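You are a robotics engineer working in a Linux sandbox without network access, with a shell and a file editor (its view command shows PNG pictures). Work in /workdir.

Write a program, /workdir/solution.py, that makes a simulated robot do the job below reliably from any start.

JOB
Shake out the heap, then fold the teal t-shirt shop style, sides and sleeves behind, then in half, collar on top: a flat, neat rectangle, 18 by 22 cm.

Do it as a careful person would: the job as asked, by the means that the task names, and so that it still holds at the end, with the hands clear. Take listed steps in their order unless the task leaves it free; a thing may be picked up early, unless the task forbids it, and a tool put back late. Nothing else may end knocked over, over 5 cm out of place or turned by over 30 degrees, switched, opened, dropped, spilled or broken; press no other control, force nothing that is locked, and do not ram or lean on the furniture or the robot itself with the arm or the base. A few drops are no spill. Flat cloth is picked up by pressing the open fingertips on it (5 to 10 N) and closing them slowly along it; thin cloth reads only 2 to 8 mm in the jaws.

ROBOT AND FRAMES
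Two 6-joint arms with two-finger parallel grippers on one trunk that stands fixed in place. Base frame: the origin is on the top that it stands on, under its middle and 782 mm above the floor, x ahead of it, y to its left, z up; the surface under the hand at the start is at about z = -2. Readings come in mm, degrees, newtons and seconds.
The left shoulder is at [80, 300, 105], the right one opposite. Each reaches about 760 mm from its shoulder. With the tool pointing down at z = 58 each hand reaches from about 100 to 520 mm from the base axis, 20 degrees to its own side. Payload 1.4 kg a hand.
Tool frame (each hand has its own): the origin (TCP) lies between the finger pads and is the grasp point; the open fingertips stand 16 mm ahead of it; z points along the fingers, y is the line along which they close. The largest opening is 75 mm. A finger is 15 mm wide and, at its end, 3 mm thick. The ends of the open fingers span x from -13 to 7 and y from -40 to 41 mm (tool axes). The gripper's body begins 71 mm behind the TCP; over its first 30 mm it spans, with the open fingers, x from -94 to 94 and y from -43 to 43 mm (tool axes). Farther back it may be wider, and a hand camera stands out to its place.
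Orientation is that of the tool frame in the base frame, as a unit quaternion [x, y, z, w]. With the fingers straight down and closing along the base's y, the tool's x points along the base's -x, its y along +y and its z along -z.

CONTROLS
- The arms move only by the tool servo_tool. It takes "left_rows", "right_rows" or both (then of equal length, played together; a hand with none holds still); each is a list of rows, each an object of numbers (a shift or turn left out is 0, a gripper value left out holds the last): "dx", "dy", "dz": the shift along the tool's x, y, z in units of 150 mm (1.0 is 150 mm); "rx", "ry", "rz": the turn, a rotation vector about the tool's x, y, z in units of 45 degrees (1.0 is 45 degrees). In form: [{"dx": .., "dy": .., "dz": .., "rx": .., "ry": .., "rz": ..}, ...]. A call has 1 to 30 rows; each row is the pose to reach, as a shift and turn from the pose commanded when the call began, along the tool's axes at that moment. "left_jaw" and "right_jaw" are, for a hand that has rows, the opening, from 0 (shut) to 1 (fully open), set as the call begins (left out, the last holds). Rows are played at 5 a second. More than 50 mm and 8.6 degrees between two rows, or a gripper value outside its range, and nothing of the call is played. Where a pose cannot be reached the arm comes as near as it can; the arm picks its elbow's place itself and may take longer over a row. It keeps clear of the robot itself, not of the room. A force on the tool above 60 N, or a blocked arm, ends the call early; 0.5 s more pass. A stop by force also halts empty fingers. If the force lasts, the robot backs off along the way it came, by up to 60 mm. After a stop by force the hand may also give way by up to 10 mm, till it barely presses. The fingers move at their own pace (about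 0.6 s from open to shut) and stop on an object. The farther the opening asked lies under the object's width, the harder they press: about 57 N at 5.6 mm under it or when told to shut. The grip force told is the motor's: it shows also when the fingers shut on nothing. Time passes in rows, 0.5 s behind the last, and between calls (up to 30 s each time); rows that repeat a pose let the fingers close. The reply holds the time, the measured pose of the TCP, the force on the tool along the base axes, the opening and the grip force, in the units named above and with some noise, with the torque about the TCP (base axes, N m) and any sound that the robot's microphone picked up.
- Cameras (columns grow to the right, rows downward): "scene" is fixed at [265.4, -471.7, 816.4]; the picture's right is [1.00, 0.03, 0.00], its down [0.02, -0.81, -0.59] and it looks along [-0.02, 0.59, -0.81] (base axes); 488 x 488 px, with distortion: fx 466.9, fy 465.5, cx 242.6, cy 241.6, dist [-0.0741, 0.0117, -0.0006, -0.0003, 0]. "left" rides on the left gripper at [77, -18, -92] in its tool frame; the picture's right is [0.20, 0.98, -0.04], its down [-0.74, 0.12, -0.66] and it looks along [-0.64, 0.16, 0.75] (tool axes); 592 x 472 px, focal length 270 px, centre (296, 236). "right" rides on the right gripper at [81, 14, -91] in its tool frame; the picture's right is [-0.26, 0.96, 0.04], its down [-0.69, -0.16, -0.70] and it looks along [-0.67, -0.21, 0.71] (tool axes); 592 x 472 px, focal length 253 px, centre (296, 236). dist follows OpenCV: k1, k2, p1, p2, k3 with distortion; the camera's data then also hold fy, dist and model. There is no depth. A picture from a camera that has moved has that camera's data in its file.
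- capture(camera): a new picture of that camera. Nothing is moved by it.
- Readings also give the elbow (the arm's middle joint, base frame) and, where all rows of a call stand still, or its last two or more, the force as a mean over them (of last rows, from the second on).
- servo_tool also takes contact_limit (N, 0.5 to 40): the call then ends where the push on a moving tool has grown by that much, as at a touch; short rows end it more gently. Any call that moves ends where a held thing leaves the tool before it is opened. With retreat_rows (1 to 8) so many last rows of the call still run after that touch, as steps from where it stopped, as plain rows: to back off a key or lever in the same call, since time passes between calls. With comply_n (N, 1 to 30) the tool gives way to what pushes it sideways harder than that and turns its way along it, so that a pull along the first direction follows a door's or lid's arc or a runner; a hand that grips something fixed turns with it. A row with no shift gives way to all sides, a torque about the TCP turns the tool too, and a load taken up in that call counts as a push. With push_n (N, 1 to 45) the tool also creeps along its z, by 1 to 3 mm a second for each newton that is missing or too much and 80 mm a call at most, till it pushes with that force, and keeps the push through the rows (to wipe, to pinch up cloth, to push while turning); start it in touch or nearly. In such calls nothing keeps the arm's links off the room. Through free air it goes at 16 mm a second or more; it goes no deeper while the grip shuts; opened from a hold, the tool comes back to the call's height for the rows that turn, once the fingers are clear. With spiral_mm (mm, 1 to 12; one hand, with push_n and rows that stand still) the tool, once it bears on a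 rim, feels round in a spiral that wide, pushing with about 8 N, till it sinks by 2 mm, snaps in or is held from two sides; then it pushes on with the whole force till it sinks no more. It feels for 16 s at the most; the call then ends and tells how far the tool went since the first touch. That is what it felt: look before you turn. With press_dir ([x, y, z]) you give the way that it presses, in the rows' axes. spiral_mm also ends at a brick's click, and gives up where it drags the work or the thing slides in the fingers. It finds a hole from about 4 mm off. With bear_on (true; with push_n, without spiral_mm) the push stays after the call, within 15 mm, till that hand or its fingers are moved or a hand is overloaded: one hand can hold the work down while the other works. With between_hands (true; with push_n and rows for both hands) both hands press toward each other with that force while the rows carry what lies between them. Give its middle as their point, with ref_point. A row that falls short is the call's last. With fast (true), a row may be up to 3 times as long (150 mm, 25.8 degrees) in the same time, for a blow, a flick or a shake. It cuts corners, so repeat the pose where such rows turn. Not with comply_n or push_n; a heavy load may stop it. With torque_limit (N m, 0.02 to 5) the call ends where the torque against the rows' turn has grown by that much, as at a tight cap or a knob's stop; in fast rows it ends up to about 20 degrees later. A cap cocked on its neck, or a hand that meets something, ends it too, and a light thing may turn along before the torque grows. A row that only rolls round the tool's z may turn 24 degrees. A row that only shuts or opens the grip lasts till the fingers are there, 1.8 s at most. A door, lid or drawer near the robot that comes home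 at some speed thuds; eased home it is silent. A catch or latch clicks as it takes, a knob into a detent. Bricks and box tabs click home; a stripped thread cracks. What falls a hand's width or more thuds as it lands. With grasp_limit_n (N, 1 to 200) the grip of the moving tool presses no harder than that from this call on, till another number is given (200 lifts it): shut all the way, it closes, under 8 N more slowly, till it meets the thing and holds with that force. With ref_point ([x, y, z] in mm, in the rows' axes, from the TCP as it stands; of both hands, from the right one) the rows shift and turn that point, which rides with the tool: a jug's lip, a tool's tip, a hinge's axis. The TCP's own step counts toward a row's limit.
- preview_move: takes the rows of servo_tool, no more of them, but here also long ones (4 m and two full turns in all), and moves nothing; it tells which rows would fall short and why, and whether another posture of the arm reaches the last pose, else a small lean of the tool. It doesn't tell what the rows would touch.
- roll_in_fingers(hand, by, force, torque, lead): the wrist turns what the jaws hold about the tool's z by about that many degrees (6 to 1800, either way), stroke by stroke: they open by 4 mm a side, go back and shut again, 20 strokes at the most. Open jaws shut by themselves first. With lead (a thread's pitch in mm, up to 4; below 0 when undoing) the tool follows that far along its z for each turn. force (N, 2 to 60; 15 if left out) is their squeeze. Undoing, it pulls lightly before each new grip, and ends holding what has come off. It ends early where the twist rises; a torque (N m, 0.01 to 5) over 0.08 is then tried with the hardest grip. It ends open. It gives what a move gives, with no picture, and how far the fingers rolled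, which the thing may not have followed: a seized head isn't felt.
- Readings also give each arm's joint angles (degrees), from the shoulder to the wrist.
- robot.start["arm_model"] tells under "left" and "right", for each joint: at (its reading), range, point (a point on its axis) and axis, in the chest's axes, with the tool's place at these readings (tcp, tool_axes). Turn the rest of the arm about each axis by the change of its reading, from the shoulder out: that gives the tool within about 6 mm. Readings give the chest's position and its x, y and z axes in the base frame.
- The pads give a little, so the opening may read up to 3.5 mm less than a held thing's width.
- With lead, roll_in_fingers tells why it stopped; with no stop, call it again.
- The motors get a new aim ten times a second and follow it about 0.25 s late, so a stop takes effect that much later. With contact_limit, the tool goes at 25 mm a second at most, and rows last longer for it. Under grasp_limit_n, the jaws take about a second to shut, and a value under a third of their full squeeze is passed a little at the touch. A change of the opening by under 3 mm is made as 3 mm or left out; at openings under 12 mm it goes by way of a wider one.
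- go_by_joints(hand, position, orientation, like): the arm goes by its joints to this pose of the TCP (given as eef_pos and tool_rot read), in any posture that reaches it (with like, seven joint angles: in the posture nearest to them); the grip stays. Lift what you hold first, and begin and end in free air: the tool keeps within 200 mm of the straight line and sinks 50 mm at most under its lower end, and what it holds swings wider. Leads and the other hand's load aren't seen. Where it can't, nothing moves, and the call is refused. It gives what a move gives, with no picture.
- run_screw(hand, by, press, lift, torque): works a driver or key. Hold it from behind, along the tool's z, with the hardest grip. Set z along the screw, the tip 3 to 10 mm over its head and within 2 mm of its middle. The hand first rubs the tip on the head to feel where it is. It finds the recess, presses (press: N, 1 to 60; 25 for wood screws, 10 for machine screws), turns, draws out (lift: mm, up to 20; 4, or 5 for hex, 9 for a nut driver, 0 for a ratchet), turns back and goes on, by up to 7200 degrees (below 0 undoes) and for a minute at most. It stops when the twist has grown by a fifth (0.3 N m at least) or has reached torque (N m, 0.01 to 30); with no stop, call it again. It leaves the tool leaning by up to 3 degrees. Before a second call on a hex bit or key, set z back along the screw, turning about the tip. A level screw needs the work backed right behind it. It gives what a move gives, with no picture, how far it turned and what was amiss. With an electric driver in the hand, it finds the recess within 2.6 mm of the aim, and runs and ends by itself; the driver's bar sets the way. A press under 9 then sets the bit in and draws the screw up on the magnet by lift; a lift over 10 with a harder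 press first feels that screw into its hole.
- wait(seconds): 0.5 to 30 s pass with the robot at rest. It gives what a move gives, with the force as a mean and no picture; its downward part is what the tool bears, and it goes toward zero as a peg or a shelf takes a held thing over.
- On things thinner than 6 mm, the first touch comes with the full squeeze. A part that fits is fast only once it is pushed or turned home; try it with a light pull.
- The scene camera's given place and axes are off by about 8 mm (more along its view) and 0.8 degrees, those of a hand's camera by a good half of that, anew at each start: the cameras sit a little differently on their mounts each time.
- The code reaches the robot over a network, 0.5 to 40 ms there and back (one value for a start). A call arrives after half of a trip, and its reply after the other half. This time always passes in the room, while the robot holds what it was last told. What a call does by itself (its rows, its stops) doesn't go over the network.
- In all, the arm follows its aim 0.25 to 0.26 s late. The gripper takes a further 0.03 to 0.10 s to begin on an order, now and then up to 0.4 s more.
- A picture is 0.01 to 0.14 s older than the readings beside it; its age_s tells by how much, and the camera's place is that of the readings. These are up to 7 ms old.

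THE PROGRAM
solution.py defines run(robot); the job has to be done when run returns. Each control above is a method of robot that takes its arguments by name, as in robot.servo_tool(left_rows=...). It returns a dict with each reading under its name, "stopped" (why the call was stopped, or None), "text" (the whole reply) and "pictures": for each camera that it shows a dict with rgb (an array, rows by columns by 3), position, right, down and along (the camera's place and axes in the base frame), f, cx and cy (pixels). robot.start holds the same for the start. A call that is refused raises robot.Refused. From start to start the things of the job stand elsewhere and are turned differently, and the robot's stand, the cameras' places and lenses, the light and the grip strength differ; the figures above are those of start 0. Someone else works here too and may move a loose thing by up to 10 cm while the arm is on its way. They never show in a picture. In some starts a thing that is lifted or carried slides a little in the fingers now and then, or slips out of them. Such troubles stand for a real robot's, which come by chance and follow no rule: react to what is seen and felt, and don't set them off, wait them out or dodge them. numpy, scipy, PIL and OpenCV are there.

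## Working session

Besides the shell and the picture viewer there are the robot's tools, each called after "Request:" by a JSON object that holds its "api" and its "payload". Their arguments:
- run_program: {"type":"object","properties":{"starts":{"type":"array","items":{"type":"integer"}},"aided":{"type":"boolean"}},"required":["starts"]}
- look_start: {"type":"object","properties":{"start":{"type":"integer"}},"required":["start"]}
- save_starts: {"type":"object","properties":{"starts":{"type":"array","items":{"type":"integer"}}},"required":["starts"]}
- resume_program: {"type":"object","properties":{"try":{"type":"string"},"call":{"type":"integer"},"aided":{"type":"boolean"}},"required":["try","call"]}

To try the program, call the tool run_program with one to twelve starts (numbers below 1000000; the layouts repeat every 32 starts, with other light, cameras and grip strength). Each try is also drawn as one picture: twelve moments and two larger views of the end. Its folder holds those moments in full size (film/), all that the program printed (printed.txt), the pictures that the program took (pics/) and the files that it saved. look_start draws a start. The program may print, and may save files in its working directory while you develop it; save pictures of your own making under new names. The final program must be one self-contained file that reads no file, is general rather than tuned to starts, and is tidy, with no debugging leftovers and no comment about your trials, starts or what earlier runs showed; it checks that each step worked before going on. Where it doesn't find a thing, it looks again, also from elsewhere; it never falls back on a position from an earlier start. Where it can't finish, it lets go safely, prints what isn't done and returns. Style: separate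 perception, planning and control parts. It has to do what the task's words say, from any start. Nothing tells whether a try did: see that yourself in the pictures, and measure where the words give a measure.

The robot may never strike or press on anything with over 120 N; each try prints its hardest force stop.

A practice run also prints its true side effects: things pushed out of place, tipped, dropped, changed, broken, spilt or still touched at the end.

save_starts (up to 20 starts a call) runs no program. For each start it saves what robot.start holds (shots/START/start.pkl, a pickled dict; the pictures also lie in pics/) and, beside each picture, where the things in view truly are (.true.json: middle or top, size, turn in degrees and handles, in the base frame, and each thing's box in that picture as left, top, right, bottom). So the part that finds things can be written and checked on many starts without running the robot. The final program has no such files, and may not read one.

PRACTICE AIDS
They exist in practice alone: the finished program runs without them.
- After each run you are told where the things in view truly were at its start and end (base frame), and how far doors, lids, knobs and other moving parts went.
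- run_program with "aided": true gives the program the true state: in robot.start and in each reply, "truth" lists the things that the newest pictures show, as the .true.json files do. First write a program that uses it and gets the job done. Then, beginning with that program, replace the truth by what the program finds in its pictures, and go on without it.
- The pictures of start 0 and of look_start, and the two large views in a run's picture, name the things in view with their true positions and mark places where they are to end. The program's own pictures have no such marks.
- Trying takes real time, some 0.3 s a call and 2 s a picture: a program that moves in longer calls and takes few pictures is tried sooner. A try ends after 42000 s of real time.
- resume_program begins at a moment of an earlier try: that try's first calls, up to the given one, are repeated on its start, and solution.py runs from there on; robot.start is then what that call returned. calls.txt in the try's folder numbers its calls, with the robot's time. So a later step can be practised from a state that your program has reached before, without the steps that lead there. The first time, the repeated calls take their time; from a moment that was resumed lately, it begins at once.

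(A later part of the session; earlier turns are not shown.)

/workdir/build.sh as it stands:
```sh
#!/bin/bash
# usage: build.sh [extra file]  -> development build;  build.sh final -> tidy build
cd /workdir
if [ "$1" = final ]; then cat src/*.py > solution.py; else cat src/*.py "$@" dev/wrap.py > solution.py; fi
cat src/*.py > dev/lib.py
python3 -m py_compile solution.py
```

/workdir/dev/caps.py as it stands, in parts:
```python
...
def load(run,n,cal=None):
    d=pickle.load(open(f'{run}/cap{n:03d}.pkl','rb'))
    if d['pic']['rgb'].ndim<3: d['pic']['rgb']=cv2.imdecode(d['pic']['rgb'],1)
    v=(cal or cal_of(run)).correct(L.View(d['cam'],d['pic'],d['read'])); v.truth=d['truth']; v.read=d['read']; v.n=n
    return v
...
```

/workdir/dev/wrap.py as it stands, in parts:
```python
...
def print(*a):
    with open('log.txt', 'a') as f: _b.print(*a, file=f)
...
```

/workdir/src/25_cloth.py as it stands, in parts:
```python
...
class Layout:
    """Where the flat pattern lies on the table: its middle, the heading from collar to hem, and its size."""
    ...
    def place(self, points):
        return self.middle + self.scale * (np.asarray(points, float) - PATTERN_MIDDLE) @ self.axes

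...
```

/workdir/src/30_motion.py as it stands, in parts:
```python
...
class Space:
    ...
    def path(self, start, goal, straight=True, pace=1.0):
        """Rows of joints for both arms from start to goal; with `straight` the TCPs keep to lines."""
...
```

```bash
cd /workdir && cat dev/res.py dev/feas.py dev/fake.py dev/replay.py dev/sum.sh dev/looks.py dev/ed.py
```

```text
def resumed(robot, src):
    rig = Rig(robot)
    rig.calibration.values = np.load('/workdir/runs/%s/cal.npy' % src); np.save('cal.npy', rig.calibration.values); rig.space = Space(rig.calibration)
    return rig
def see(rig):
    cloth = rig.look(); M = Match(cloth)
    print('LOOK', _STATE['n'], 'area %.2f cover %.2f edge %.2f' % (cloth.area / PATTERN_AREA, M.cover, M.on_edge.mean()), 'up', M.face_up, 'hemward %.0f' % np.degrees(M.layout.hemward), M.layout.middle)
    return cloth, M
def setback(e): print('SETBACK', e, '/'.join(f.name for f in _tb.extract_tb(e.__traceback__)[1:]))
def press(rig, grips, force=6, opening=40):
    S = rig.space; depths = dict.fromkeys(grips, -1.0)
    pressed = lambda: {h: S.over(h, *g, -depths[h]) for h, g in grips.items()}
    rig.travel(S.stations(grips, 60), dict.fromkeys(grips, opening / 75))
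    rig.move(*(S.stations(grips, h) for h in (30, 16, 7)), pressed())
    for _ in range(4):
        missing = {h: force - rig.reading[h + "_wrist_force"][2] for h in grips}
        if max(missing.values()) < 0: break
        depths = {h: depths[h] + np.clip((missing[h] + 2) / 2.5, 0, 4) for h in grips}; rig.move(pressed())
    return depths
def slide(rig, cloth, points, pivot, shift, turn):
    S = rig.space
    grips = next(grip_choices(S, Ground(cloth), {h: (xy, across(bearing(S.outward(h, xy) - turn / 2))) for h, xy in points.items()}, np.pi / 2))
    d = press(rig, grips)
    at = lambda s, up=0: {h: S.over(h, pivot + s * np.array(shift) + rz(s * turn)[:2, :2] @ (g.xy - pivot), rz(s * turn) @ g.axes, up - d[h]) for h, g in grips.items()}
    rig.move(*[at(s) for s in np.linspace(0, .5, 7)[1:]]); rig.move(*[at(s) for s in np.linspace(.5, 1, 7)[1:]]); rig.move(at(1, 15), at(1, 60))
def fold1(rig, cloth, xy, line, over, arch=.6, landing=14, opening=36, hands=HANDS, slack=np.pi/2):
    for hand in sorted(hands, key=lambda h: norm(xy - NOMINAL[h].base[:2])):
        for grips in itertools.islice(grip_choices(rig.space, Ground(cloth), {hand: (xy, over)}, slack), 8):
            f = Fold(rig.space, grips, line, over, arch, landing)
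            if f.is_feasible():
                print('PLAN fold', hand, xy, 'closing off by %.0f' % np.degrees(wrap(heading(grips[hand].axes[:, 1]) - heading(over), np.pi)))
                return Handler(rig).fold(cloth, f, opening)
    raise Setback('no fold')
def drag(rig, cloth, hand, xy, shift, opening=36):
    H = Handler(rig); S = rig.space; shift = np.array(shift, float)
    grips = next(grip_choices(S, Ground(cloth), {hand: (xy, unit(shift))}, np.pi / 2)); g = grips[hand]
    H.pinch(cloth, grips, opening)
    rig.move(*[{hand: S.over(hand, xy + s * shift, g.axes, 10)} for s in np.linspace(0, 1, int(norm(shift) / 15) + 2)[1:]])
    H.let_go([hand], 12 * unit(shift))
def shoulder_hold(rig, cloth, M, target, share=.7):
    """Pinches the shoulders (same face up afterwards), lifts, stretches and shakes."""
    H = Handler(rig); S = rig.space; P = NECK_SIDE + share * (SHOULDER_END - NECK_SIDE)
    pts = sorted([P, P * OTHER_SIDE], key=lambda p: -M.layout.place(p)[1]); targets = {}
    for h, p in zip(HANDS, pts):
        tip = M.edge_at(p, False); inw = cloth.inward(tip); targets[h] = (tip + 14 * inw, inw)
    grips = next(grip_choices(S, Ground(cloth), targets, np.pi / 2)); print('closing', [np.degrees(wrap(heading(g.axes[:, 1]) - M.layout.hemward, np.pi)) for g in grips.values()])
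    lay = Lay(target, dict(zip(HANDS, pts)), PATTERN); hold = Hold(S, grips, cloth.middle)
    H.pinch(cloth, grips); rig.move(*hold.lifting(lay)); H.stretch(hold, lay); H.shake(hold, lay)
    return H, hold, lay
def fold2(rig, cloth, xys, line, over, arch=1.1, landing=14, opening=36, slack=np.pi/2, closing=None):
    xys = sorted(xys, key=lambda p: -p[1])
    for grips in itertools.islice(grip_choices(rig.space, Ground(cloth), {h: (xy, over if closing is None else closing) for h, xy in zip(HANDS, xys)}, slack), 30):
        f = Fold(rig.space, grips, line, over, arch, landing)
        if f.is_feasible():
            print('PLAN fold2', xys, 'closing off by', [round(np.degrees(wrap(heading(g.axes[:, 1]) - heading(over), np.pi))) for g in grips.values()])
            return Handler(rig).fold(cloth, f, opening)
    raise Setback('no fold')
def rise(rig, dz=70):
    rig.anchor()
    for h in HANDS:
        p, R = rig.pose(h); rig.play(rig.space.route(rig.joints, [{h: rig.space.nearest(h, p + UP * dz, R)}]))
def do_fold(rig, cloth, f, opening, wipe=((6, 6), (12, 20), (12, 60)), caps=()):
    H = Handler(rig); H.pinch(cloth, f.grips, opening); arc = f.arc()
    rig.move(*arc[:7])
    for c in caps: rig.view(c)
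    rig.move(*arc[7:]); H.check_held(f.grips)
    for c in caps: rig.view(c)
    rig.set_jaws(dict.fromkeys(f.grips, 24 / JAW_SPAN))
    rig.play(rig.space.route(rig.joints, [f.at(1, onward * f.over, up) for onward, up in wipe]))
def fold2(rig, cloth, xys, line, over, arch=1.1, landing=14, opening=36, slack=np.pi/2, closing=None, **k):
    xys = sorted(xys, key=lambda p: -p[1])
    for grips in itertools.islice(grip_choices(rig.space, Ground(cloth), {h: (xy, over if closing is None else closing) for h, xy in zip(HANDS, xys)}, slack), 30):
        f = Fold(rig.space, grips, line, over, arch, landing)
        if f.is_feasible():
            print('PLAN fold2', xys, 'closing off by', [round(np.degrees(wrap(heading(g.axes[:, 1]) - heading(over), np.pi))) for g in grips.values()])
            return do_fold(rig, cloth, f, opening, **k)
    raise Setback('no fold')
def half(rig, cloth, layout, arch=.8, landing=24, opening=36, u=66, inset=12, **k):
    space = rig.space; loc = layout.local(cloth.outline); over = -layout.axes[1]
    top = loc[(loc[:, 1] > 300) & (loc[:, 1] < 380), 0]; mid = (top.min() + top.max()) / 2
    hem = np.median(loc[(loc[:, 1] < 60) & (abs(loc[:, 0] - mid) < 50), 1]); top = loc[:, 1].max()
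    line = layout.place((mid, (hem + top) / 2))
    edge = lambda u: cloth.outline[np.argmin(abs(loc[:, 0] - mid - u) + 1e3 * (loc[:, 1] < 300))]
    for lean, twist in itertools.product(np.radians([20, 25, 30, 35, 40, 45]), np.radians([0, 15, -15, 30, -30])):
        grips = {h: Grip(edge(SIDE[h] * u) + inset * over, tool_axes(layout.hemward - SIDE[h] * (np.pi / 2 - twist), lean)) for h in HANDS}
        f = Fold(space, grips, line, over, arch, landing)
        try:
            if space.gap(f.at(0)) > ARM_GAP + 2 and space.gap(space.stations(grips, HOVER)) > ARM_GAP + 2 and f.is_feasible(): print('PLAN two', np.degrees([lean, twist])); return do_fold(rig, cloth, f, opening, **k)
        except Setback: pass
    for hand in HANDS:
        for grips in itertools.islice(grip_choices(space, Ground(cloth), {hand: (edge(0) + inset * over, over)}, np.pi / 4), 8):
            f = Fold(space, grips, line, over, arch, landing)
            if f.is_feasible(): print('PLAN one', hand); return do_fold(rig, cloth, f, opening, **k)
    raise Setback('no half fold')
def side(rig, cloth, Y, s, pts, line, path, stretch=10, opening=28, inset=3, shake=None, caps=()):
    """path: rows of (share of the way to the mirrored place, extra inward mm, height)."""
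    S = rig.space; over = -s * Y.axes[0]; along = Y.axes[1]; H = Handler(rig)
    tips = [cloth.outline[norm(cloth.outline - Y.place((s * u, v))).argmin()] for u, v in pts]
    T = [(tips[0] + inset * over, over, -1, line[0]), (tips[1] + (inset + 3) * cloth.inward(tips[1]), cloth.inward(tips[1]), 1, line[1])]
    T = dict(zip(HANDS, sorted(T, key=lambda t: -t[0][1])))
    for grips in itertools.islice(grip_choices(S, Ground(cloth), {h: t[:2] for h, t in T.items()}, np.pi / 2), 30):
        def at(share, extra, z):
            return {h: S.over(h, g.xy + over * (2 * share * (Y.place((s * T[h][3], 0)) - g.xy) @ over + extra) + along * T[h][2] * stretch / 2, g.axes, z) for h, g in grips.items()}
        try:
            st = [at(*p) for p in path]; s0 = S.stations(grips, 10)
            if S.is_clear(s0, S.route(s0, st)): break
        except Setback: pass
    else: raise Setback('no side')
    print('PLAN side', {h: Y.local(g.xy) for h, g in grips.items()}, [round(np.degrees(wrap(heading(g.axes[:, 1]) - heading(over), np.pi))) for g in grips.values()])
    H.pinch(cloth, grips, opening); top = int(np.argmax([p[2] for p in path]))
    rig.move(*st[:top + 1])
    if shake:
        a, b = (at(path[top][0], path[top][1] + k * shake, path[top][2]) for k in (1, -.3)); rig.move(*[a, b] * 3, st[top], pace=3)
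    for c in caps: rig.view(c)
    rig.move(*st[top + 1:], pace=.5); H.check_held(HANDS)
    for c in caps: rig.view(c)
    rig.set_jaws(dict.fromkeys(HANDS, 24 / JAW_SPAN)); z = path[-1][2]
    sh, x = path[-1][:2]; d = 1 if sh else -1; rig.play(S.route(rig.joints, [at(sh, x + 6 * d, z + 6), at(sh, x + 12 * d, z + 20), at(sh, x + 12 * d, z + 60)]))
def fold1(rig, cloth, xy, line, over, arch=.6, landing=14, opening=28, hands=HANDS, slack=np.pi/2, **k):
    for hand in sorted(hands, key=lambda h: norm(xy - NOMINAL[h].base[:2])):
        for grips in itertools.islice(grip_choices(rig.space, Ground(cloth), {hand: (xy, over)}, slack), 8):
            f = Fold(rig.space, grips, line, over, arch, landing)
            if f.is_feasible():
                print('PLAN fold', hand, xy, 'closing off by %.0f' % np.degrees(wrap(heading(grips[hand].axes[:, 1]) - heading(over), np.pi)))
                return do_fold(rig, cloth, f, opening, **k)
    raise Setback('no fold')
def strip(cloth, hemward):
    """Layout of a strip from its long sides."""
    Y = Layout(cloth.middle, hemward)
    for _ in range(2):
        loc = Y.local(cloth.outline); loc[:, 1] -= loc[:, 1].min(); n = cloth.normals @ Y.axes[0]; F = []
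        for s in (1, -1):
            k = (s * n > .9) & (loc[:, 1] > 20) & (loc[:, 1] < 220); F.append(np.polyfit(loc[k, 1] - 215, loc[k, 0], 1))
        a, b = np.mean(F, 0); loc = Y.local(cloth.outline)
        Y = Layout(Y.place((b, 215 + np.percentile(loc[:, 1], 4))), Y.hemward - a)
    print('strip', Y.middle, np.degrees(Y.hemward), 'width hem %.0f mid %.0f' % (np.polyval(F[0] - F[1], -215), np.polyval(F[0] - F[1], 0)))
    return Y
def pat(rig, hand, xys, z=10, opening=40, lean=45, stroke=0):
    S = rig.space
    for k, xy in enumerate(xys):
        f = S.outward(hand, xy); R = tool_axes(f, np.radians(lean)); st = lambda h, d=0: {hand: S.over(hand, xy + (35 + d) * bearing(f), R, h)}
        if k == 0: rig.travel({**PARKED, **st(80)}, {hand: opening / 75})
        rig.move(st(60), st(35), st(20), st(z), st(z)); rig.move(st(60))
def through(rig, cloth, Y, s, pts, starts, ends, arch=(1.1, .8), opening=26, inset=3, landing=(10, 14), pitch=0, caps=()):
    S = rig.space; over = -s * Y.axes[0]; H = Handler(rig); m = np.array([s, 1])
    tips = [cloth.outline[norm(cloth.outline - Y.place(m * p)).argmin()] for p in pts]
    T = [(tips[0] + inset * over, over, 0), (tips[1] + 7 * cloth.inward(tips[1]), over, 1)]
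    T = dict(zip(HANDS, sorted(T, key=lambda t: -t[0][1])))
    for grips in itertools.islice(grip_choices(S, Ground(cloth), {h: t[:2] for h, t in T.items()}, np.pi / 2), 30):
        def at(share, extra=0, rise=0):
            J = {}
            for h, g in grips.items():
                k = T[h][2]; a, b = Y.place(m * starts[k]), Y.place(m * ends[k]); ang = share * np.pi
                R = Rotation.from_rotvec(np.radians(pitch) * share * np.r_[across(over), 0]).as_matrix() @ g.axes
                J[h] = S.over(h, a + (b - a) * (1 - np.cos(ang)) / 2 + extra * over, R, 8 + (landing[k] - 8) * share + arch[k] * norm(b - a) / 2 * np.sin(ang) + rise)
            return J
        try:
            st = [at(p) for p in np.linspace(0, 1, 15)]; s0 = S.stations(grips, 10)
            if S.is_clear(s0, S.route(s0, st)): break
        except Setback: pass
    else: raise Setback('no side')
    print('PLAN through', {h: Y.local(g.xy) for h, g in grips.items()}, [round(np.degrees(wrap(heading(g.axes[:, 1]) - heading(over), np.pi))) for g in grips.values()])
    H.pinch(cloth, grips, opening); rig.move(*st); H.check_held(HANDS)
    for c in caps: rig.view(c)
    rig.set_jaws(dict.fromkeys(HANDS, 22 / JAW_SPAN))
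    rig.play(S.route(rig.joints, [at(1, 8, 2), at(1, 20, 10), at(1, 22, 60)]))
def sideview(rig, xy):
    S = rig.space
    for h in HANDS:
        f = S.outward(h, xy) + (0 if h == 'right' else -.5); p = xy - (190 if h == 'right' else 160) * bearing(f)
        rig.travel({**PARKED, h: S.over(h, p, tool_axes(f, .45), 90)}, {h: 1.0}); rig.move({h: S.over(h, p, tool_axes(f, .45), 35)}); rig.view(h); print('SIDE', _STATE['n'])
        rig.move({h: S.over(h, p, tool_axes(f, .45), 110)})
def half2(rig, cloth, layout, arch=.6, landing=20, opening=26, u=66, inset=4, stretch=8, beyond=0, pitch=0, hands=2, rollout=0):
    S = rig.space; loc = layout.local(cloth.outline); over = -layout.axes[1]; H = Handler(rig)
    hem = np.median(loc[(loc[:, 1] < 60) & (abs(loc[:, 0]) < 50), 1]); top = loc[:, 1].max(); line = layout.place((0, (hem + top - beyond) / 2))
    edge = lambda u: cloth.outline[np.argmin(abs(loc[:, 0] - u) + 1e3 * (loc[:, 1] < 300))]
    def options():
        if hands == 2:
            for lean, twist in itertools.product(np.radians([20, 25, 30, 35, 40, 45]), np.radians([0, 15, -15, 30, -30])):
                yield {h: Grip(edge(SIDE[h] * u) + inset * over, tool_axes(layout.hemward - SIDE[h] * (np.pi / 2 - twist), lean)) for h in HANDS}
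        else:
            for h in HANDS[::-1]: yield from itertools.islice(grip_choices(S, Ground(cloth), {h: (edge(0) + inset * over, over)}, np.pi / 4), 8)
    for grips in options():
        def at(share, extra=0, rise=0):
            J = {}
            for h, g in grips.items():
                r = (line - g.xy) @ over; ang = share * np.pi
                R = Rotation.from_rotvec(np.radians(pitch) * share * np.r_[across(over), 0]).as_matrix() @ g.axes
                J[h] = S.over(h, g.xy + over * (r * (1 - np.cos(ang)) + extra) + (hands == 2) * SIDE[h] * layout.axes[0] * stretch / 2 * min(1, 5 * share), R, 8 + (landing - 8) * share + arch * r * np.sin(ang) + rise)
            return J
        try:
            st = [at(p) for p in np.linspace(0, 1, 21)]; s0 = {**PARKED, **st[0]}
            if S.gap(s0) > ARM_GAP + 2 and S.gap({**PARKED, **S.stations(grips, HOVER)}) > ARM_GAP + 2 and S.is_clear(s0, S.route(s0, st)): break
        except Setback: pass
    else: raise Setback('no half')
    print('PLAN half', {h: (np.degrees(np.arccos(-g.axes[2, 2])).round(), np.degrees(wrap(heading(g.axes[:, 1]) - heading(over), np.pi)).round()) for h, g in grips.items()})
    H.pinch(cloth, grips, opening); rig.move(*st[:11]); rig.view('scene'); rig.move(*st[11:]); H.check_held(grips)
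    rig.set_jaws(dict.fromkeys(grips, 22 / JAW_SPAN))
    rig.play(S.route(rig.joints, [at(1, 8, 0), at(1, 22, 4), at(1, 26, 60)]))
# feasibility maps of the fold strokes on an ideal shirt
import sys,time,pickle; sys.path.insert(0,'/workdir/dev')
import numpy as np, lib as L, cv2
from multiprocessing import Pool
cv2.setNumThreads(1)
S=L.Space(L.Calibration())
def ideal(Y,folded,others=None):
    C=L.Cloth.__new__(L.Cloth); C.mask=C.teal=L.paint(Y.place(L.shape_with(folded))); C.standing=np.zeros(L.MAP_SHAPE,bool); C.others=C.standing if others is None else others
    C.outline=L.outline_of(C.mask); C.normals=L.normals_of(C.outline); C.middle=np.array([L.MAP_X[C.mask].mean(),L.MAP_Y[C.mask].mean()],float); C.area=C.mask.sum()*4; C.print_area=0
    M=L.Match.__new__(L.Match); M.cloth,M.folded,M.layout,M.shape=C,folded,Y,L.shape_with(folded); return M
def one(a):
    op,th,x,y=a; Y=L.Layout((x,y),np.radians(th)); t=time.time()
    F=L.Folder(S,ideal(Y,{'far':(),'near':(-1,),'half':(1,-1)}[op]))
    if op=='half': ok=F.fold_in_half()
    else: s=-1 if op=='far' else 1; ok=F.fold_side(s) and F.free_sleeve(s)
    return a,(bool(ok),time.time()-t)
if __name__=='__main__':
    TH=range(0,91,15); X=range(250,440,30); Yy=range(150,-100,-30); ops=sys.argv[1:]
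    with Pool(2) as p: R=dict(p.map(one,[(op,th,x,y) for op in ops for th in TH for x in X for y in Yy],4))
    pickle.dump(R,open('/tmp/feas_%s.pkl'%'_'.join(ops),'wb'))
    for op in ops:
        print(op,'theta',list(TH),'y',Yy,'mean t %.1f max %.1f'%(np.mean([v[1] for k,v in R.items() if k[0]==op]),np.max([v[1] for k,v in R.items() if k[0]==op])))
        for x in X[::-1]: print(x,*[''.join('#' if R[op,th,x,y][0] else '.' for y in Yy) for th in TH])
"""Kinematic stand-in for the robot, to catch planning errors without a try."""
import sys,pickle; sys.path.insert(0,'/workdir'); import numpy as np
import solution as L
from scipy.spatial.transform import Rotation
L.print=print
class Fake:
    class Refused(Exception): pass
    def __init__(s):
        s.q={h:L.JOINT_HOME.copy() for h in L.HANDS}; s.w={h:75. for h in L.HANDS}; s.t=0; s.start=s.read()
    def read(s):
        r=dict(stopped=None,text='',t=s.t)
        for h in L.HANDS:
            d=np.degrees(s.q[h]); g=L.SIDE[h]; r[h+'_joint angles']=[-g*d[0],d[1],0,d[2],d[3],90-g*d[4],-g*d[5]]
            r[h+'_eef_pos']=L.NOMINAL[h].pose(s.q[h])[0]; r[h+'_width']=s.w[h]; r[h+'_wrist_force']=np.zeros(3)
        return r
    def capture(s,camera): return dict(pictures={camera:s.pics[camera]})
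    def go_by_joints(s,hand,position,orientation):
        s.q[hand]=L.NOMINAL[hand].solve(np.array(position),Rotation.from_quat(orientation).as_matrix()); return s.read()
    def wait(s,seconds): s.t+=seconds; return s.read()
    def servo_tool(s,**k):
        for h in L.HANDS:
            if h+'_rows' in k:
                p,R=L.NOMINAL[h].pose(s.q[h]); v=np.array([k[h+'_rows'][-1][a] for a in L.ROW_KEYS]); n=len(k[h+'_rows'])
                lo,hi=L.JOINT_LOW,L.JOINT_HIGH; L.JOINT_LOW=lo-.01; L.JOINT_HIGH=hi+.01
                s.q[h]=L.NOMINAL[h].solve(p+R@v[:3]*150,R@Rotation.from_rotvec(v[3:]*45,degrees=True).as_matrix()); L.JOINT_LOW,L.JOINT_HIGH=lo,hi
                if h+'_jaw' in k: s.w[h]=max(3,75*k[h+'_jaw'])
        s.t+=n/5+.5; r=s.read(); print('  t%.1f'%s.t,n,*[(r[h+'_eef_pos'].round(),np.degrees(s.q[h]).round()) for h in L.HANDS if h+'_rows' in k]); return r
np.set_printoptions(override_repr=lambda a: str(a))
_clear=L.Space.is_clear
def clear(s,start,rows):
    ok=_clear(s,start,rows)
    if not ok and VERBOSE[0]:
        for r in rows: print('      gap %.0f'%s.gap(r),*[(round(s.margin(h,r[h])),s.arms[h].pose(r[h])[0].astype(int).tolist(),np.degrees(r[h]).astype(int).tolist()) for h in L.HANDS])
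    return ok
VERBOSE=[True]
L.Space.is_clear=clear
from caps import *
def look_at(run,n):
    """The views of the look that ended with call n."""
    G=[g for g in groups(run) if g[-1]<=n]; ns=list(G[-1]); k=-2
    while -k<=len(G) and len(G[k])==2 and G[k][-1]==ns[0]-2 and len(ns)<8: ns=G[k]+ns; k-=1
    cal=cal_of(run); return L.Cloth([load(run,i,cal) for i in ns],cal.table),L.Space(cal),ns
#!/bin/bash
cd /workdir/runs; for d in $(ls -d $1* | sort -V); do echo -n "${d#*start}:"; grep -E "^(LOOK|PLAN|SETBACK|Trace|NOTE)|  !" $d/log.txt | sed -e 's/  */ /g; s/; the commanded pose.*//; s/approached as far as the arm can//' | awk '/^LOOK/{printf " #%s[%s %s %s]", $2,substr($6,2),substr($10,1,1),$12; next} /^PLAN/{printf " %s", $2; next} {printf " |%s|", substr($0,1,110)}'; echo; done
# looks.py cols w runglob:n,n | runglob:all | runglob:-1   (n = call number of a LOOK line, or index when negative)
from replay import *
from fit import annotate
cols=int(sys.argv[1]); w=int(sys.argv[2]); ims=[]
for a in sys.argv[3:]:
    pat,items=a.split(':')
    for run in sorted(glob.glob('/workdir/runs/'+pat),key=lambda r:(r.split('start')[0],int(r.split('start')[1]))):
        N=[int(l.split()[1]) for l in open(run+'/log.txt') if l.startswith('LOOK')]
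        for n in (N if items=='all' else N[int(items[:-1]):] if items.endswith('+') else [int(i) if int(i)>0 else N[int(i)] for i in items.split(',')]):
            ims.append(annotate(run,look_at(run,n)[2],w))
sheet(ims,cols)
def sub(path,*pairs):
    path='/workdir/'+path; s=open(path).read()
    for a,b in zip(pairs[::2],pairs[1::2]):
        if isinstance(a,tuple):
            i=s.index(a[0]); j=s.index(a[1],i+1) if a[1] else len(s); s=s[:i]+b+s[j:]
        else:
            assert s.count(a)==1,(s.count(a),a); s=s.replace(a,b)
    open(path,'w').write(s)
```

```bash
cd /workdir && cat dev/caps.py dev/fit.py dev/zoom.py dev/sheet.py; dev/sum.sh 018; ls runs/029_start3 | head -30; python3 -c "
import pickle,numpy as np
L=pickle.load(open('dev/layouts.pkl','rb')); print(type(L)); print(L[0] if isinstance(L,(list,dict)) else L)"
```

```text
import sys,pickle,glob,os,re; sys.path.insert(0,'/workdir/dev')
import numpy as np, cv2
import lib as L
np.set_printoptions(precision=1,suppress=True,linewidth=200)
def cal_of(run):
    c=L.Calibration()
    if os.path.exists(run+'/cal.npy'): c.values=np.load(run+'/cal.npy')
    return c
def load(run,n,cal=None):
    d=pickle.load(open(f'{run}/cap{n:03d}.pkl','rb'))
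    if d['pic']['rgb'].ndim<3: d['pic']['rgb']=cv2.imdecode(d['pic']['rgb'],1)
    v=(cal or cal_of(run)).correct(L.View(d['cam'],d['pic'],d['read'])); v.truth=d['truth']; v.read=d['read']; v.n=n
    return v
def numbers(run): return sorted(int(f[-7:-4]) for f in glob.glob(run+'/cap*.pkl'))
def groups(run):
    g=[]
    for n in numbers(run):
        if g and g[-1][-1]==n-1: g[-1].append(n)
        else: g.append([n])
    return g
def merged(views,z):
    acc=0;w=0
    for v in views:
        rgb,seen=v.on_plane(z)
        d=np.hypot(L.MAP_X-v.place[0],L.MAP_Y-v.place[1])
        k=seen*(1e-3 if v.camera=='scene' else 1)/(100+d)**4*1e9
        acc=acc+rgb*k[...,None]; w=w+k
    return (acc/np.maximum(w,1e-12)[...,None]).astype(np.uint8)
def px(xy,s=1): return tuple(int(round(a)) for a in (L.xy_to_cell(xy)+.5)*s-.5)
def draw_truth(im,t,s=1):
    if not t: return
    for p,c in zip(t['own_corners']+[t['neck']],[(255,0,0),(255,0,0),(255,255,0),(255,255,0),(255,0,255)]): cv2.circle(im,px(p,s),3,c,1)
def label(im,t):
    cv2.putText(im,t,(3,12),0,.45,(0,0,0),3); cv2.putText(im,t,(3,12),0,.45,(255,255,255),1); return im
def crop(im,s=1,x=(660,60),y=(400,-340)):
    a=px([x[0],y[0]],s); b=px([x[1],y[1]],s); return np.ascontiguousarray(im[a[1]:b[1],a[0]:b[0]])
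def sheet(ims,cols,out='/workdir/view/m.jpg'):
    ims=list(ims); h=max(i.shape[0] for i in ims); w=max(i.shape[1] for i in ims)
    ims=[np.pad(i,((0,h-i.shape[0]),(0,w-i.shape[1]),(0,0))) for i in ims]
    while len(ims)%cols: ims.append(0*ims[0])
    cv2.imwrite(out,np.vstack([np.hstack(ims[i:i+cols]) for i in range(0,len(ims),cols)])[...,::-1],[1,92])
if __name__=='__main__':
    # caps.py cols scale run:groupindex[,groupindex] ...
    cols=int(sys.argv[1]); s=float(sys.argv[2]); ims=[]
    for a in sys.argv[3:]:
        pat,gs=a.split(':')
        for run in sorted(glob.glob('/workdir/runs/'+pat)):
            G=groups(run); cal=cal_of(run)
            for g in (range(4,len(G)) if gs=='all' else map(int,gs.split(','))):
                if g>=len(G): continue
                V=[load(run,n,cal) for n in G[g]]
                im=cv2.resize(merged(V,cal.table+4),None,fx=s,fy=s,interpolation=cv2.INTER_CUBIC if s>1 else cv2.INTER_AREA)
                draw_truth(im,V[0].truth,s); ims.append(label(crop(im,s),run.split('start')[-1]+' #%d'%G[g][0]))
    sheet(ims,cols)
# fit.py cols w run:g-1+-2,...
from caps import *
import time
def annotate(run,ns,w):
    cal=cal_of(run); V=[v for v in (load(run,n,cal) for n in ns) if v.camera!='scene']; s=w/370
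    im=cv2.resize(merged(V,cal.table+4),None,fx=s,fy=s,interpolation=cv2.INTER_CUBIC if s>1 else cv2.INTER_AREA)
    t=time.time(); C=L.Cloth(V,cal.table); M=L.Match(C)
    for p,ok in zip(M.layout.place(L.PATTERN_EDGE),M.on_edge): cv2.circle(im,px(p,s),0,(255,255,255) if ok else (255,60,60),1)
    for p,a in C.corners(): cv2.putText(im,'%d'%np.degrees(a),px(p,s),0,.3,(0,0,0))
    draw_truth(im,V[0].truth,s)
    return label(crop(im,s),run.split('start')[-1]+' #%d c%.2f s%.2f e%.2f k%.2f p%d'%(V[0].n,M.cover,M.spill,M.on_edge.mean(),M.layout.scale,C.print_area))
if __name__=='__main__':
    cols=int(sys.argv[1]); w=int(sys.argv[2]); ims=[]
    for a in sys.argv[3:]:
        pat,items=a.split(':')
        for run in sorted(glob.glob('/workdir/runs/'+pat)):
            G=groups(run)
            for it in items.split(','): ims.append(annotate(run,[n for k in it[1:].split('+') for n in G[int(k)]],w))
    sheet(ims,cols)
# zoom.py cols w run:n,n|all|-2+ : close merged views, centred on the cloth
from replay import *
cols=int(sys.argv[1]); w=int(sys.argv[2]); ims=[]; half=int(os.environ.get('H',260))
for a in sys.argv[3:]:
    pat,items=a.split(':')
    for run in sorted(glob.glob('/workdir/runs/'+pat),key=lambda r:(r.split('start')[0],int(r.split('start')[1]))):
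        N=[int(l.split()[1]) for l in open(run+'/log.txt') if l.startswith('LOOK')]
        for n in (N if items=='all' else N[int(items[:-1]):] if items.endswith('+') else [int(i) if int(i)>0 else N[int(i)] for i in items.split(',')]):
            C,S,ns=look_at(run,n); g=np.linspace(half,-half,w); X,Y=np.meshgrid(C.middle[0]+g,C.middle[1]+g,indexing='ij'); acc=0; W=0
            for v in C.views:
                p,d=v.project(np.dstack([X,Y,0*X+S.table+8])); p[d<1]=-9
                f=cv2.remap(np.dstack([v.rgb,v.free]),p.astype(np.float32),None,cv2.INTER_CUBIC)
                k=(f[...,3]>250)*(1e-6 if v.camera=='scene' else 1)*(300/(200+np.hypot(X-v.place[0],Y-v.place[1])))**30; acc=acc+f[...,:3]*k[...,None]; W=W+k
            im=(acc/np.maximum(W,1e-40)[...,None]).astype(np.uint8); t=C.views[0].truth
            P=lambda p:tuple(int((half-(p[i]-C.middle[i]))*w/2/half) for i in (1,0))
            if t:
                for p,c in zip(t['own_corners']+[t['neck']],[(255,0,0),(255,0,0),(255,255,0),(255,255,0),(255,0,255)]): cv2.circle(im,P(p),3,c,1)
            (_,wh,_)=cv2.minAreaRect(C.outline.astype(np.float32))
            ims.append(label(im,run.split('start')[-1]+' #%d %dx%d fill %.2f'%(n,min(wh),max(wh),C.area/wh[0]/wh[1])+(' h%d'%(t['top_z']-S.table) if t else '')))
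sheet(ims,cols)
import pickle, numpy as np, cv2, json
for part in range(4):
    ims=[]
    for i in range(part*8,part*8+8):
        s=pickle.load(open(f'shots/{i}/start.pkl','rb'))
        im=s['pictures']['scene']['rgb'][:,:,::-1].copy()
        im=cv2.resize(im,(488,488)) if im.shape[:2]!=(488,488) else im
        cv2.putText(im,str(i),(5,25),0,1,(0,0,255),2)
        ims.append(im)
        p=s['pictures']['scene']
        print(i,p['rgb'].shape,p['position'],p['along'],p['f'], s['pictures']['left']['rgb'].shape)
        t=json.load(open(f'shots/{i}/pics/000_scene.true.json'))
        for th in t['things']:
            print('    ',th['name'],th['centre'],th.get('size',''),th.get('lies_open',''), th.get('corners','') if 'shirt' not in th['name'] else th['top_z'])
    cv2.imwrite(f'view/sheet{part}.png',np.vstack([np.hstack(ims[:4]),np.hstack(ims[4:])]))
0: #27[.24 N 341] heap #50[.38 N 98] end #68[.46 N 179] corners:200 #91[.78 T 9] shoulders(0.45,0):140 #114[.87 F 149] side:110 #143[.84 T 115] shoulders(0.70,1):0 |SETBACK the way is not clear carry_out/spread/let_go/move/follow| #171[.51 N 5] corners:210 #204[.79 T 117] shoulders(1.00,1):200 #233[.86 T 209] shoulders(0.70,1):200 #262[.90 T 207] hem:0 #285[.91 F 13] fold(low,7) #303[.70 F 4] fold(mid,3) #321[.56 N 14] half1 #339[.29 N 104]
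1: #27[.22 N 1] heap #44[.22 N 331] end #61[.28 N 156] ends:160 #92[.41 N 24] corners:200 #120[.58 N 147] end #137[.27 N 82] ends:210 #160[.56 N 309] corners:200 #188[.53 N 116] hem:200 #210[.74 F 119] side:110 #230[.59 N 318] hem:200 | ! left hand out of reach, : row 1 (row 1: the arm can't take that pose from this posture; short by 0.0 mm and| |SETBACK a move ended early carry_out/spread/let_go/set_jaws/play| #266[.62 N 206] corners:160 #293[.85 F 110]
2: #27[.34 N 86] heap |SETBACK the way is not clear carry_out/draw_out/move/follow| #49[.31 N 222] heap |SETBACK the way is not clear carry_out/draw_out/move/follow| #71[.32 N 224] heap |SETBACK the way is not clear carry_out/draw_out/move/follow| #93[.29 N 127] heap |SETBACK the way is not clear carry_out/draw_out/move/follow| #116[.30 N 347] heap |SETBACK the way is not clear carry_out/draw_out/move/follow| #138[.31 N 140] heap |SETBACK the way is not clear carry_out/draw_out/move/follow| #161[.33 N 352] heap |SETBACK the way is not clear carry_out/draw_out/move/follow| #183[.41 N 257] heap |SETBACK the way is not clear carry_out/draw_out/move/follow| #205[.41 N 91] heap |SETBACK the way is not clear carry_out/draw_out/move/follow| #227[.42 N 92] heap |SETBACK the way is not clear carry_out/draw_out/move/follow| #249[.47 N 241] heap |SETBACK the way is not clear carry_out/draw_out/move/follow| #272[.48 N 242]
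3: #24[.20 N 26] heap #41[.28 N 5] end #58[.38 N 80] ends:160 #81[.75 T 205] shoulders(1.00,1):0 #103[.79 F 2] hem:0 #125[.92 F 359] fold(low,3) #142[.81 F 357] fold(mid,3) #159[.62 F 6] half2 #177[.33 N 3]
6: #27[.32 N 318] heap | ! left hand out of reach, : row 3 (row 3: the arm would meet the robot's body; short by 18.0 mm and 0.0 degre| |SETBACK a move ended early carry_out/pinch/move/follow/play| #47[.32 N 317] heap |SETBACK the way is not clear carry_out/draw_out/move/follow| #68[.30 N 209] heap |SETBACK the way is not clear carry_out/draw_out/move/follow| #89[.30 N 205] heap |SETBACK the way is not clear carry_out/draw_out/move/follow| #110[.27 N 43] heap |SETBACK the way is not clear carry_out/draw_out/move/follow| #131[.31 N 300] heap |SETBACK the way is not clear carry_out/draw_out/move/follow| #152[.28 N 135] heap |SETBACK the way is not clear carry_out/draw_out/move/follow| #173[.33 N 40] heap |SETBACK the way is not clear carry_out/draw_out/move/follow| #194[.35 N 317] heap |SETBACK the way is not clear carry_out/pinch/move/follow| #210[.34 N 47] heap |SETBACK the way is not clear carry_out/draw_out/move/follow| #231[.31 N 190] heap |SETBACK the way is not clear carry_out/pinch/travel| #244[.31 N 189]
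7: #27[.36 N 24] heap #44[.23 N 181] end #61[.26 N 165] ends:220 #86[.62 N 320] corners:200 #108[.77 T 5] corners:180 |SETBACK the way is not clear carry_out/spread/let_go/move/follow| #135[.61 N 265] hem:200 #155[.89 F 201] side:180 #177[.79 T 204] shoulders(0.70,1):0 #203[.90 F 1] fold(low,7) #220[.82 F 1] fold(low,3) #237[.58 N 174] half2 |SETBACK the way is not clear fold/pinch/travel| #244[.58 N 174]
9: #24[.19 N 259] heap #41[.25 N 15] end #58[.39 N 198] ends:170 #81[.69 F 354] hem:0 #106[.92 T 358] shoulders(0.70,1):70 |SETBACK the way is not clear carry_out/spread/let_go/move/follow| #135[.91 T 67] shoulders(1.00,1):70 |SETBACK the way is not clear carry_out/spread/let_go/move/follow| #162[.90 T 72] shoulders(1.00,1):200 #187[.56 N 125] hem:200 #212[.79 T 286] side:220 | ! right hand out of reach, : row 21 (row 21: the arm would meet the other arm; short by 3.0 mm and 9.0 degree| |SETBACK a move ended early carry_out/spread/follow/play| | ! stopped (left hand): the arm was blocked (arm near the other arm)| #245[.23 N 142] corners:190 #276[.76 F 208] side:190 #303[.78 T 32]
10: #24[.18 N 103] heap |SETBACK the way is not clear carry_out/draw_out/move/follow| #42[.19 N 200] heap |SETBACK the way is not clear carry_out/draw_out/move/follow| #60[.19 N 117] heap |SETBACK the way is not clear carry_out/draw_out/move/follow| #78[.20 N 120] heap |SETBACK the way is not clear carry_out/draw_out/move/follow| #96[.21 N 207] heap |SETBACK the way is not clear carry_out/draw_out/move/follow| #114[.21 N 76] heap |SETBACK the way is not clear carry_out/draw_out/move/follow| #132[.23 N 74] heap |SETBACK the way is not clear carry_out/draw_out/move/follow| #150[.25 N 88] heap |SETBACK the way is not clear carry_out/draw_out/move/follow| #168[.25 N 341] heap |SETBACK the way is not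 clear carry_out/draw_out/move/follow| #186[.27 N 266] heap |SETBACK the way is not clear carry_out/draw_out/move/follow| #204[.27 N 274] heap |SETBACK the way is not clear carry_out/draw_out/move/follow| #222[.28 N 274]
11: #27[.31 N 116] heap #51[.28 N 318] end #68[.41 N 261] corners:210 #104[.71 F 296] hem:0 #127[.89 T 84] side:180 |SETBACK the way is not clear carry_out/spread/let_go/move/follow| #158[.86 T 183] shoulders(0.70,1):200 #187[.92 T 193] hem:0 #208[.81 F 0] shoulders(0.70,0):200 #229[.81 T 192] hem:0 #248[.82 F 344] shoulders(1.00,1):200 #269[.76 T 197] hem:0 #290[.76 F 8]
12: #24[.20 N 205] heap |SETBACK the way is not clear carry_out/draw_out/move/follow| #42[.21 N 323] heap |SETBACK the way is not clear carry_out/draw_out/move/follow| #62[.21 N 326] heap |SETBACK the way is not clear carry_out/draw_out/move/follow| #77[.22 N 40] heap |SETBACK the way is not clear carry_out/draw_out/move/follow| #92[.23 N 135] heap |SETBACK the way is not clear carry_out/draw_out/move/follow| #108[.24 N 136] heap |SETBACK the way is not clear carry_out/draw_out/move/follow| #123[.25 N 45] heap |SETBACK the way is not clear carry_out/draw_out/move/follow| #138[.27 N 226] heap |SETBACK the way is not clear carry_out/draw_out/move/follow| #153[.27 N 65] heap |SETBACK the way is not clear carry_out/draw_out/move/follow| #169[.27 N 65] heap |SETBACK the way is not clear carry_out/draw_out/move/follow| #184[.26 N 155] heap |SETBACK the way is not clear carry_out/draw_out/move/follow| #199[.27 N 157]
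13: #27[.24 N 118] heap |SETBACK the way is not clear carry_out/draw_out/move/follow| #49[.24 N 126] heap |SETBACK the way is not clear carry_out/draw_out/move/follow| #71[.24 N 40] heap |SETBACK the way is not clear carry_out/draw_out/move/follow| #93[.25 N 41] heap |SETBACK the way is not clear carry_out/draw_out/move/follow| #114[.27 N 41] heap |SETBACK the way is not clear carry_out/draw_out/move/follow| #136[.28 N 39] heap |SETBACK the way is not clear carry_out/draw_out/move/follow| #158[.33 N 89] heap |SETBACK the way is not clear carry_out/draw_out/move/follow| #181[.33 N 65] heap |SETBACK the way is not clear carry_out/draw_out/move/follow| #203[.34 N 110] heap |SETBACK the way is not clear carry_out/draw_out/move/follow| #225[.35 N 111] heap |SETBACK the way is not clear carry_out/draw_out/move/follow| #247[.36 N 112] heap |SETBACK the way is not clear carry_out/draw_out/move/follow| #269[.38 N 109]
14: #27[.23 N 136] heap #44[.29 N 82] end #67[.36 N 67] ends:160 #97[.35 N 161] corners:180 #119[.33 N 176] corners:200 |SETBACK a place is out of reach carry_out/spread/shake/<genexpr>/aloft/at/over/nearest| #153[.25 N 6] corners:180 |SETBACK the way is not clear carry_out/spread/let_go/move/follow| #183[.58 N 325] corners:160 #206[.90 T 84] shoulders(0.45,1):0 #229[.52 N 7] corners:160 |SETBACK the way is not clear see/look/views_from/travel| #263[.71 T 101] shoulders(1.00,1):0 #284[.86 F 1] fold(mid,7) #301[.76 F 0] fold(mid,3) #318[.58 N 9] half1 #335[.38 N 183]
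cal.npy
calls.txt
cap004.pkl
cap005.pkl
cap007.pkl
cap008.pkl
cap010.pkl
cap011.pkl
cap017.pkl
cap022.pkl
cap023.pkl
cap025.pkl
cap026.pkl
cap029.pkl
cap033.pkl
film
film.png
log.txt
pics
printed.txt
solution.py
<class 'dict'>
{'teal t-shirt': {'name': 'teal t-shirt', 'centre': [277.0, 259.0, 21.0], 'corners': [[155.0, 229.0, 9.0], [328.0, 139.0, 7.0], [367.0, 290.0, 3.0], [238.0, 342.0, 11.0]], 'top_z': 72.0, 'own_corners': [[252.0, 240.0, -1.0], [235.0, 181.0, -1.0], [240.0, 177.0, 15.0], [284.0, 305.0, -1.0]], 'lies_open': 0.23, 'neck': [174.0, 226.0, 2.0], 'box': [117, 0, 390, 64]}, 'green napkin': {'name': 'green napkin', 'centre': [525.0, -191.0, -2.0], 'corners': [[404.0, -56.0, -2.0], [392.0, -316.0, -2.0], [655.0, -331.0, -2.0], [666.0, -71.0, -2.0]], 'top_z': -1.0, 'own_corners': [[655.0, -331.0, -2.0], [666.0, -71.0, -2.0], [404.0, -56.0, -2.0], [392.0, -316.0, -2.0]], 'lies_open': 1.0}, 'bean bowl': {'name': 'bean bowl', 'centre': [726.0, 133.0, 23.0], 'size': [100.0, 95.0, 51.0], 'yaw': 103.0, 'tilt': 0, 'foot_top_z': [-2.0, 49.0]}, 'wind-up lantern': {'name': 'wind-up lantern', 'centre': [793.0, -297.0, 73.0], 'size': [110.0, 110.0, 150.0], 'yaw': 144.0, 'tilt': 0, 'foot_top_z': [-2.0, 148.0]}, 'lemon half': {'name': 'lemon half', 'centre': [746.0, -131.0, 14.0], 'size': [65.0, 65.0, 32.0], 'yaw': 91.0, 'tilt': 0, 'foot_top_z': [-2.0, 30.0]}}
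```

View /workdir/start0/pics/000_scene.png

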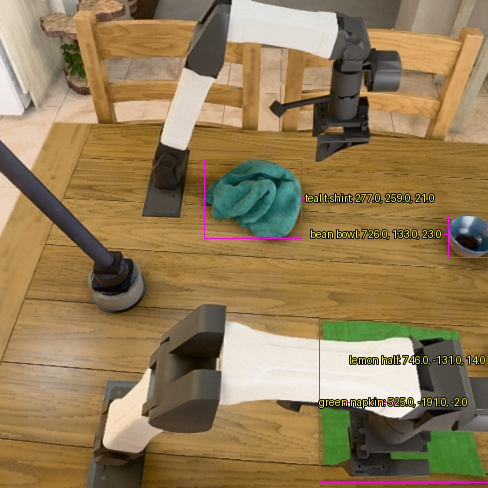

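```bash
cd /workdir && ./build.sh final; cd dev && python3 zoom.py 4 330 '027_start3:all' '028_start3:all' '029_start3:all'; cat e.py; grep -E "^(PLAN|LOOK|strip)" ../runs/02[789]_start3/log.txt; tail -n 60 ../runs/028_start3/solution.py | head -22
```

```text
def run(robot):
    rig = resumed(robot, '018_start3'); cloth, M = see(rig); Y = strip(cloth, np.radians(60))
    half2(rig, cloth, Y); cloth, M = see(rig); sideview(rig, cloth.middle)
../runs/027_start3/log.txt:LOOK 10 area 0.89 cover 0.91 edge 0.69 up False hemward 59 [330.7  17.6]
../runs/027_start3/log.txt:PLAN side {'left': array([-158.6,   21.3]), 'right': array([-144.3,  375.2])} [-30, -63]
../runs/027_start3/log.txt:LOOK 33 area 0.92 cover 0.94 edge 0.78 up False hemward 58 [354.2  -2.8]
../runs/027_start3/log.txt:PLAN side {'left': array([158.3,  18.8]), 'right': array([140.2, 371. ])} [0, 58]
../runs/027_start3/log.txt:LOOK 56 area 0.94 cover 0.94 edge 0.72 up False hemward 59 [333.3   8.7]
../runs/027_start3/log.txt:PLAN fold2 [array([563.5,  96.7]), array([ 465. , -142.8])] closing off by [-30, 0]
../runs/027_start3/log.txt:LOOK 72 area 0.76 cover 0.76 edge 0.48 up False hemward 58 [340.2   8.6]
../runs/027_start3/log.txt:PLAN fold2 [array([311.4, 247.3]), array([126.1,  50.4])] closing off by [0, 15]
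../runs/027_start3/log.txt:LOOK 88 area 0.58 cover 0.57 edge 0.31 up None hemward 62 [290.1  31.5]
../runs/028_start3/log.txt:LOOK 8 area 0.94 cover 0.94 edge 0.71 up False hemward 59 [333.6   8.5]
../runs/028_start3/log.txt:PLAN through {'left': array([-151.9,   19.7]), 'right': array([-210.2,  326.2])} [-30, 0]
../runs/028_start3/log.txt:LOOK 23 area 0.75 cover 0.74 edge 0.48 up False hemward 61 [350.6   4. ]
../runs/028_start3/log.txt:PLAN through {'left': array([139.7,  20.5]), 'right': array([198.3, 294.6])} [0, 15]
../runs/028_start3/log.txt:LOOK 38 area 0.51 cover 0.49 edge 0.28 up None hemward 61 [280.3  50.2]
../runs/028_start3/log.txt:strip [340.5  17.2] 60.61462390052441 width hem 171 mid 174
../runs/028_start3/log.txt:PLAN one left
../runs/028_start3/log.txt:LOOK 53 area 0.23 cover 0.22 edge 0.22 up None hemward 151 [480.6   5.3]
../runs/029_start3/log.txt:LOOK 8 area 0.51 cover 0.49 edge 0.28 up None hemward 61 [280.5  50.7]
../runs/029_start3/log.txt:strip [340.6  17.6] 60.52239383876771 width hem 171 mid 174
../runs/029_start3/log.txt:PLAN half {'left': (np.float64(45.0), np.float64(-30.0)), 'right': (np.float64(45.0), np.float64(30.0))}
../runs/029_start3/log.txt:LOOK 26 area 0.27 cover 0.27 edge 0.22 up None hemward 149 [530.  114.4]
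        try:
            st = [at(p) for p in np.linspace(0, 1, 15)]; s0 = S.stations(grips, 10)
            if S.is_clear(s0, S.route(s0, st)): break
        except Setback: pass
    else: raise Setback('no side')
    print('PLAN through', {h: Y.local(g.xy) for h, g in grips.items()}, [round(np.degrees(wrap(heading(g.axes[:, 1]) - heading(over), np.pi))) for g in grips.values()])
    H.pinch(cloth, grips, opening); rig.move(*st); H.check_held(HANDS)
    for c in caps: rig.view(c)
    rig.set_jaws(dict.fromkeys(HANDS, 22 / JAW_SPAN))
    rig.play(S.route(rig.joints, [at(1, 8, 2), at(1, 20, 10), at(1, 22, 60)]))
def run(robot):
    rig = resumed(robot, '018_start3'); cloth, M = see(rig); Y = M.layout
    for s in (-1, 1):
        through(rig, cloth, Y, s, [(170, 18), (290, 310)], [(158, 15), (243, 306)], [(48, 15), (-25, 306)]); cloth, M = see(rig)
    Y = strip(cloth, Y.hemward)
    half(rig, cloth, Y, u=10, inset=4, opening=28, arch=.7, landing=20); cloth, M = see(rig)

# ---------------- development wrapper ----------------
import time as _time, pickle as _pickle, builtins as _b, traceback as _tb
np.set_printoptions(precision=1, suppress=True, linewidth=200)
cv2.setNumThreads(1)
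_STATE = dict(n=0, truth=None, t0=_time.time())
```

View /workdir/view/m.jpg

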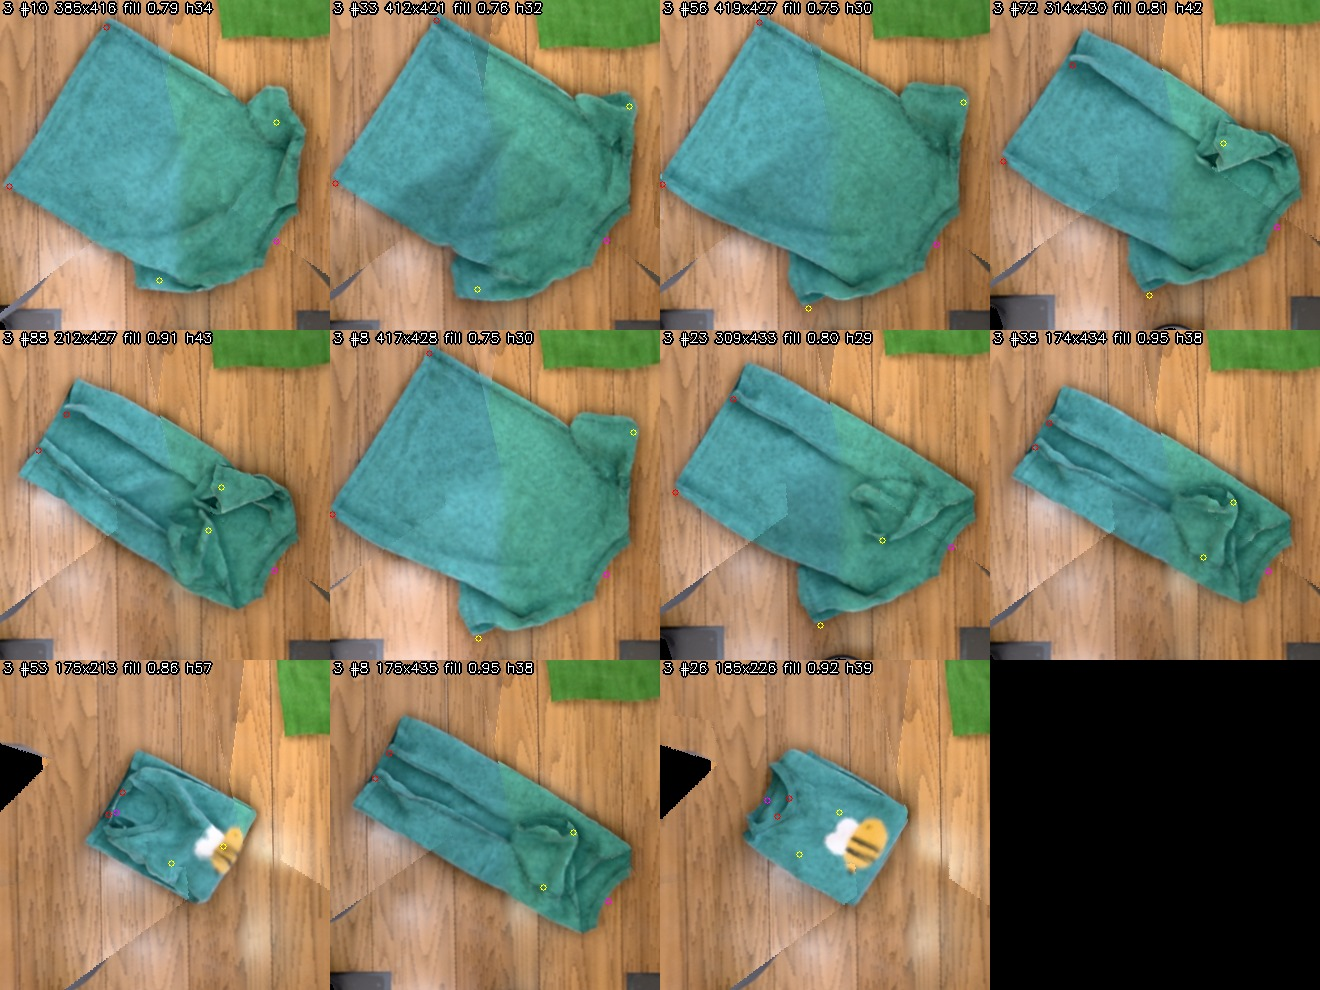

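```bash
cd /workdir && python3 -c "
import pickle,numpy as np,cv2
L=pickle.load(open('dev/layouts.pkl','rb'))
im=np.full((900,1000,3),255,np.uint8); P=lambda p:(int(500-p[1]),int(850-p[0]))
for i in range(32):
    n=np.array(L[i]['green napkin']['corners'])[:,:2]; k=np.argmax(n@[-1,1])
    print(i,n[k].astype(int),end='; ')
    cv2.polylines(im,[np.array([P(p) for p in n])],True,(0,160,0)); cv2.putText(im,str(i),P(n[k]),0,.45,(0,0,0))
    for name,t in L[i].items():
        if 'size' in t: cv2.circle(im,P(t['centre']),int(t['size'][0]/2),(255,0,0) if 'bowl' in name else (0,150,255))
cv2.circle(im,P((0,0)),50,0,2); cv2.circle(im,P((60,300)),45,0,2); cv2.circle(im,P((60,-300)),45,0,2)
import sys; sys.path.insert(0,'dev'); import lib
Y=lib.Layout((340,30),np.radians(45)); cv2.polylines(im,[np.array([P(p) for p in Y.place(lib.PATTERN)])],True,(0,0,255),2)
for x in range(0,800,100): cv2.putText(im,str(x),P((x,490)),0,.4,0)
for y in range(-400,500,100): cv2.putText(im,str(y),P((-40,y)),0,.4,0)
cv2.imwrite('view/m.jpg',im)"
```

```text
0 [404 -56]; 1 [453 -86]; 2 [496 -11]; 3 [544 -48]; 4 [505  13]; 5 [429 -81]; 6 [388 -17]; 7 [450   0]; 8 [475 -86]; 9 [ 364 -160]; 10 [375 -83]; 11 [462 -55]; 12 [ 425 -151]; 13 [545 -52]; 14 [493 -21]; 15 [455 -93]; 16 [499 -18]; 17 [ 354 -113]; 18 [431 -98]; 19 [539 -70]; 20 [ 377 -127]; 21 [ 414 -108]; 22 [429 -56]; 23 [530 -19]; 24 [407 -71]; 25 [466  -7]; 26 [ 457 -126]; 27 [412 -64]; 28 [496 -40]; 29 [420 -85]; 30 [ 399 -135]; 31 [434 -69]; 
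```

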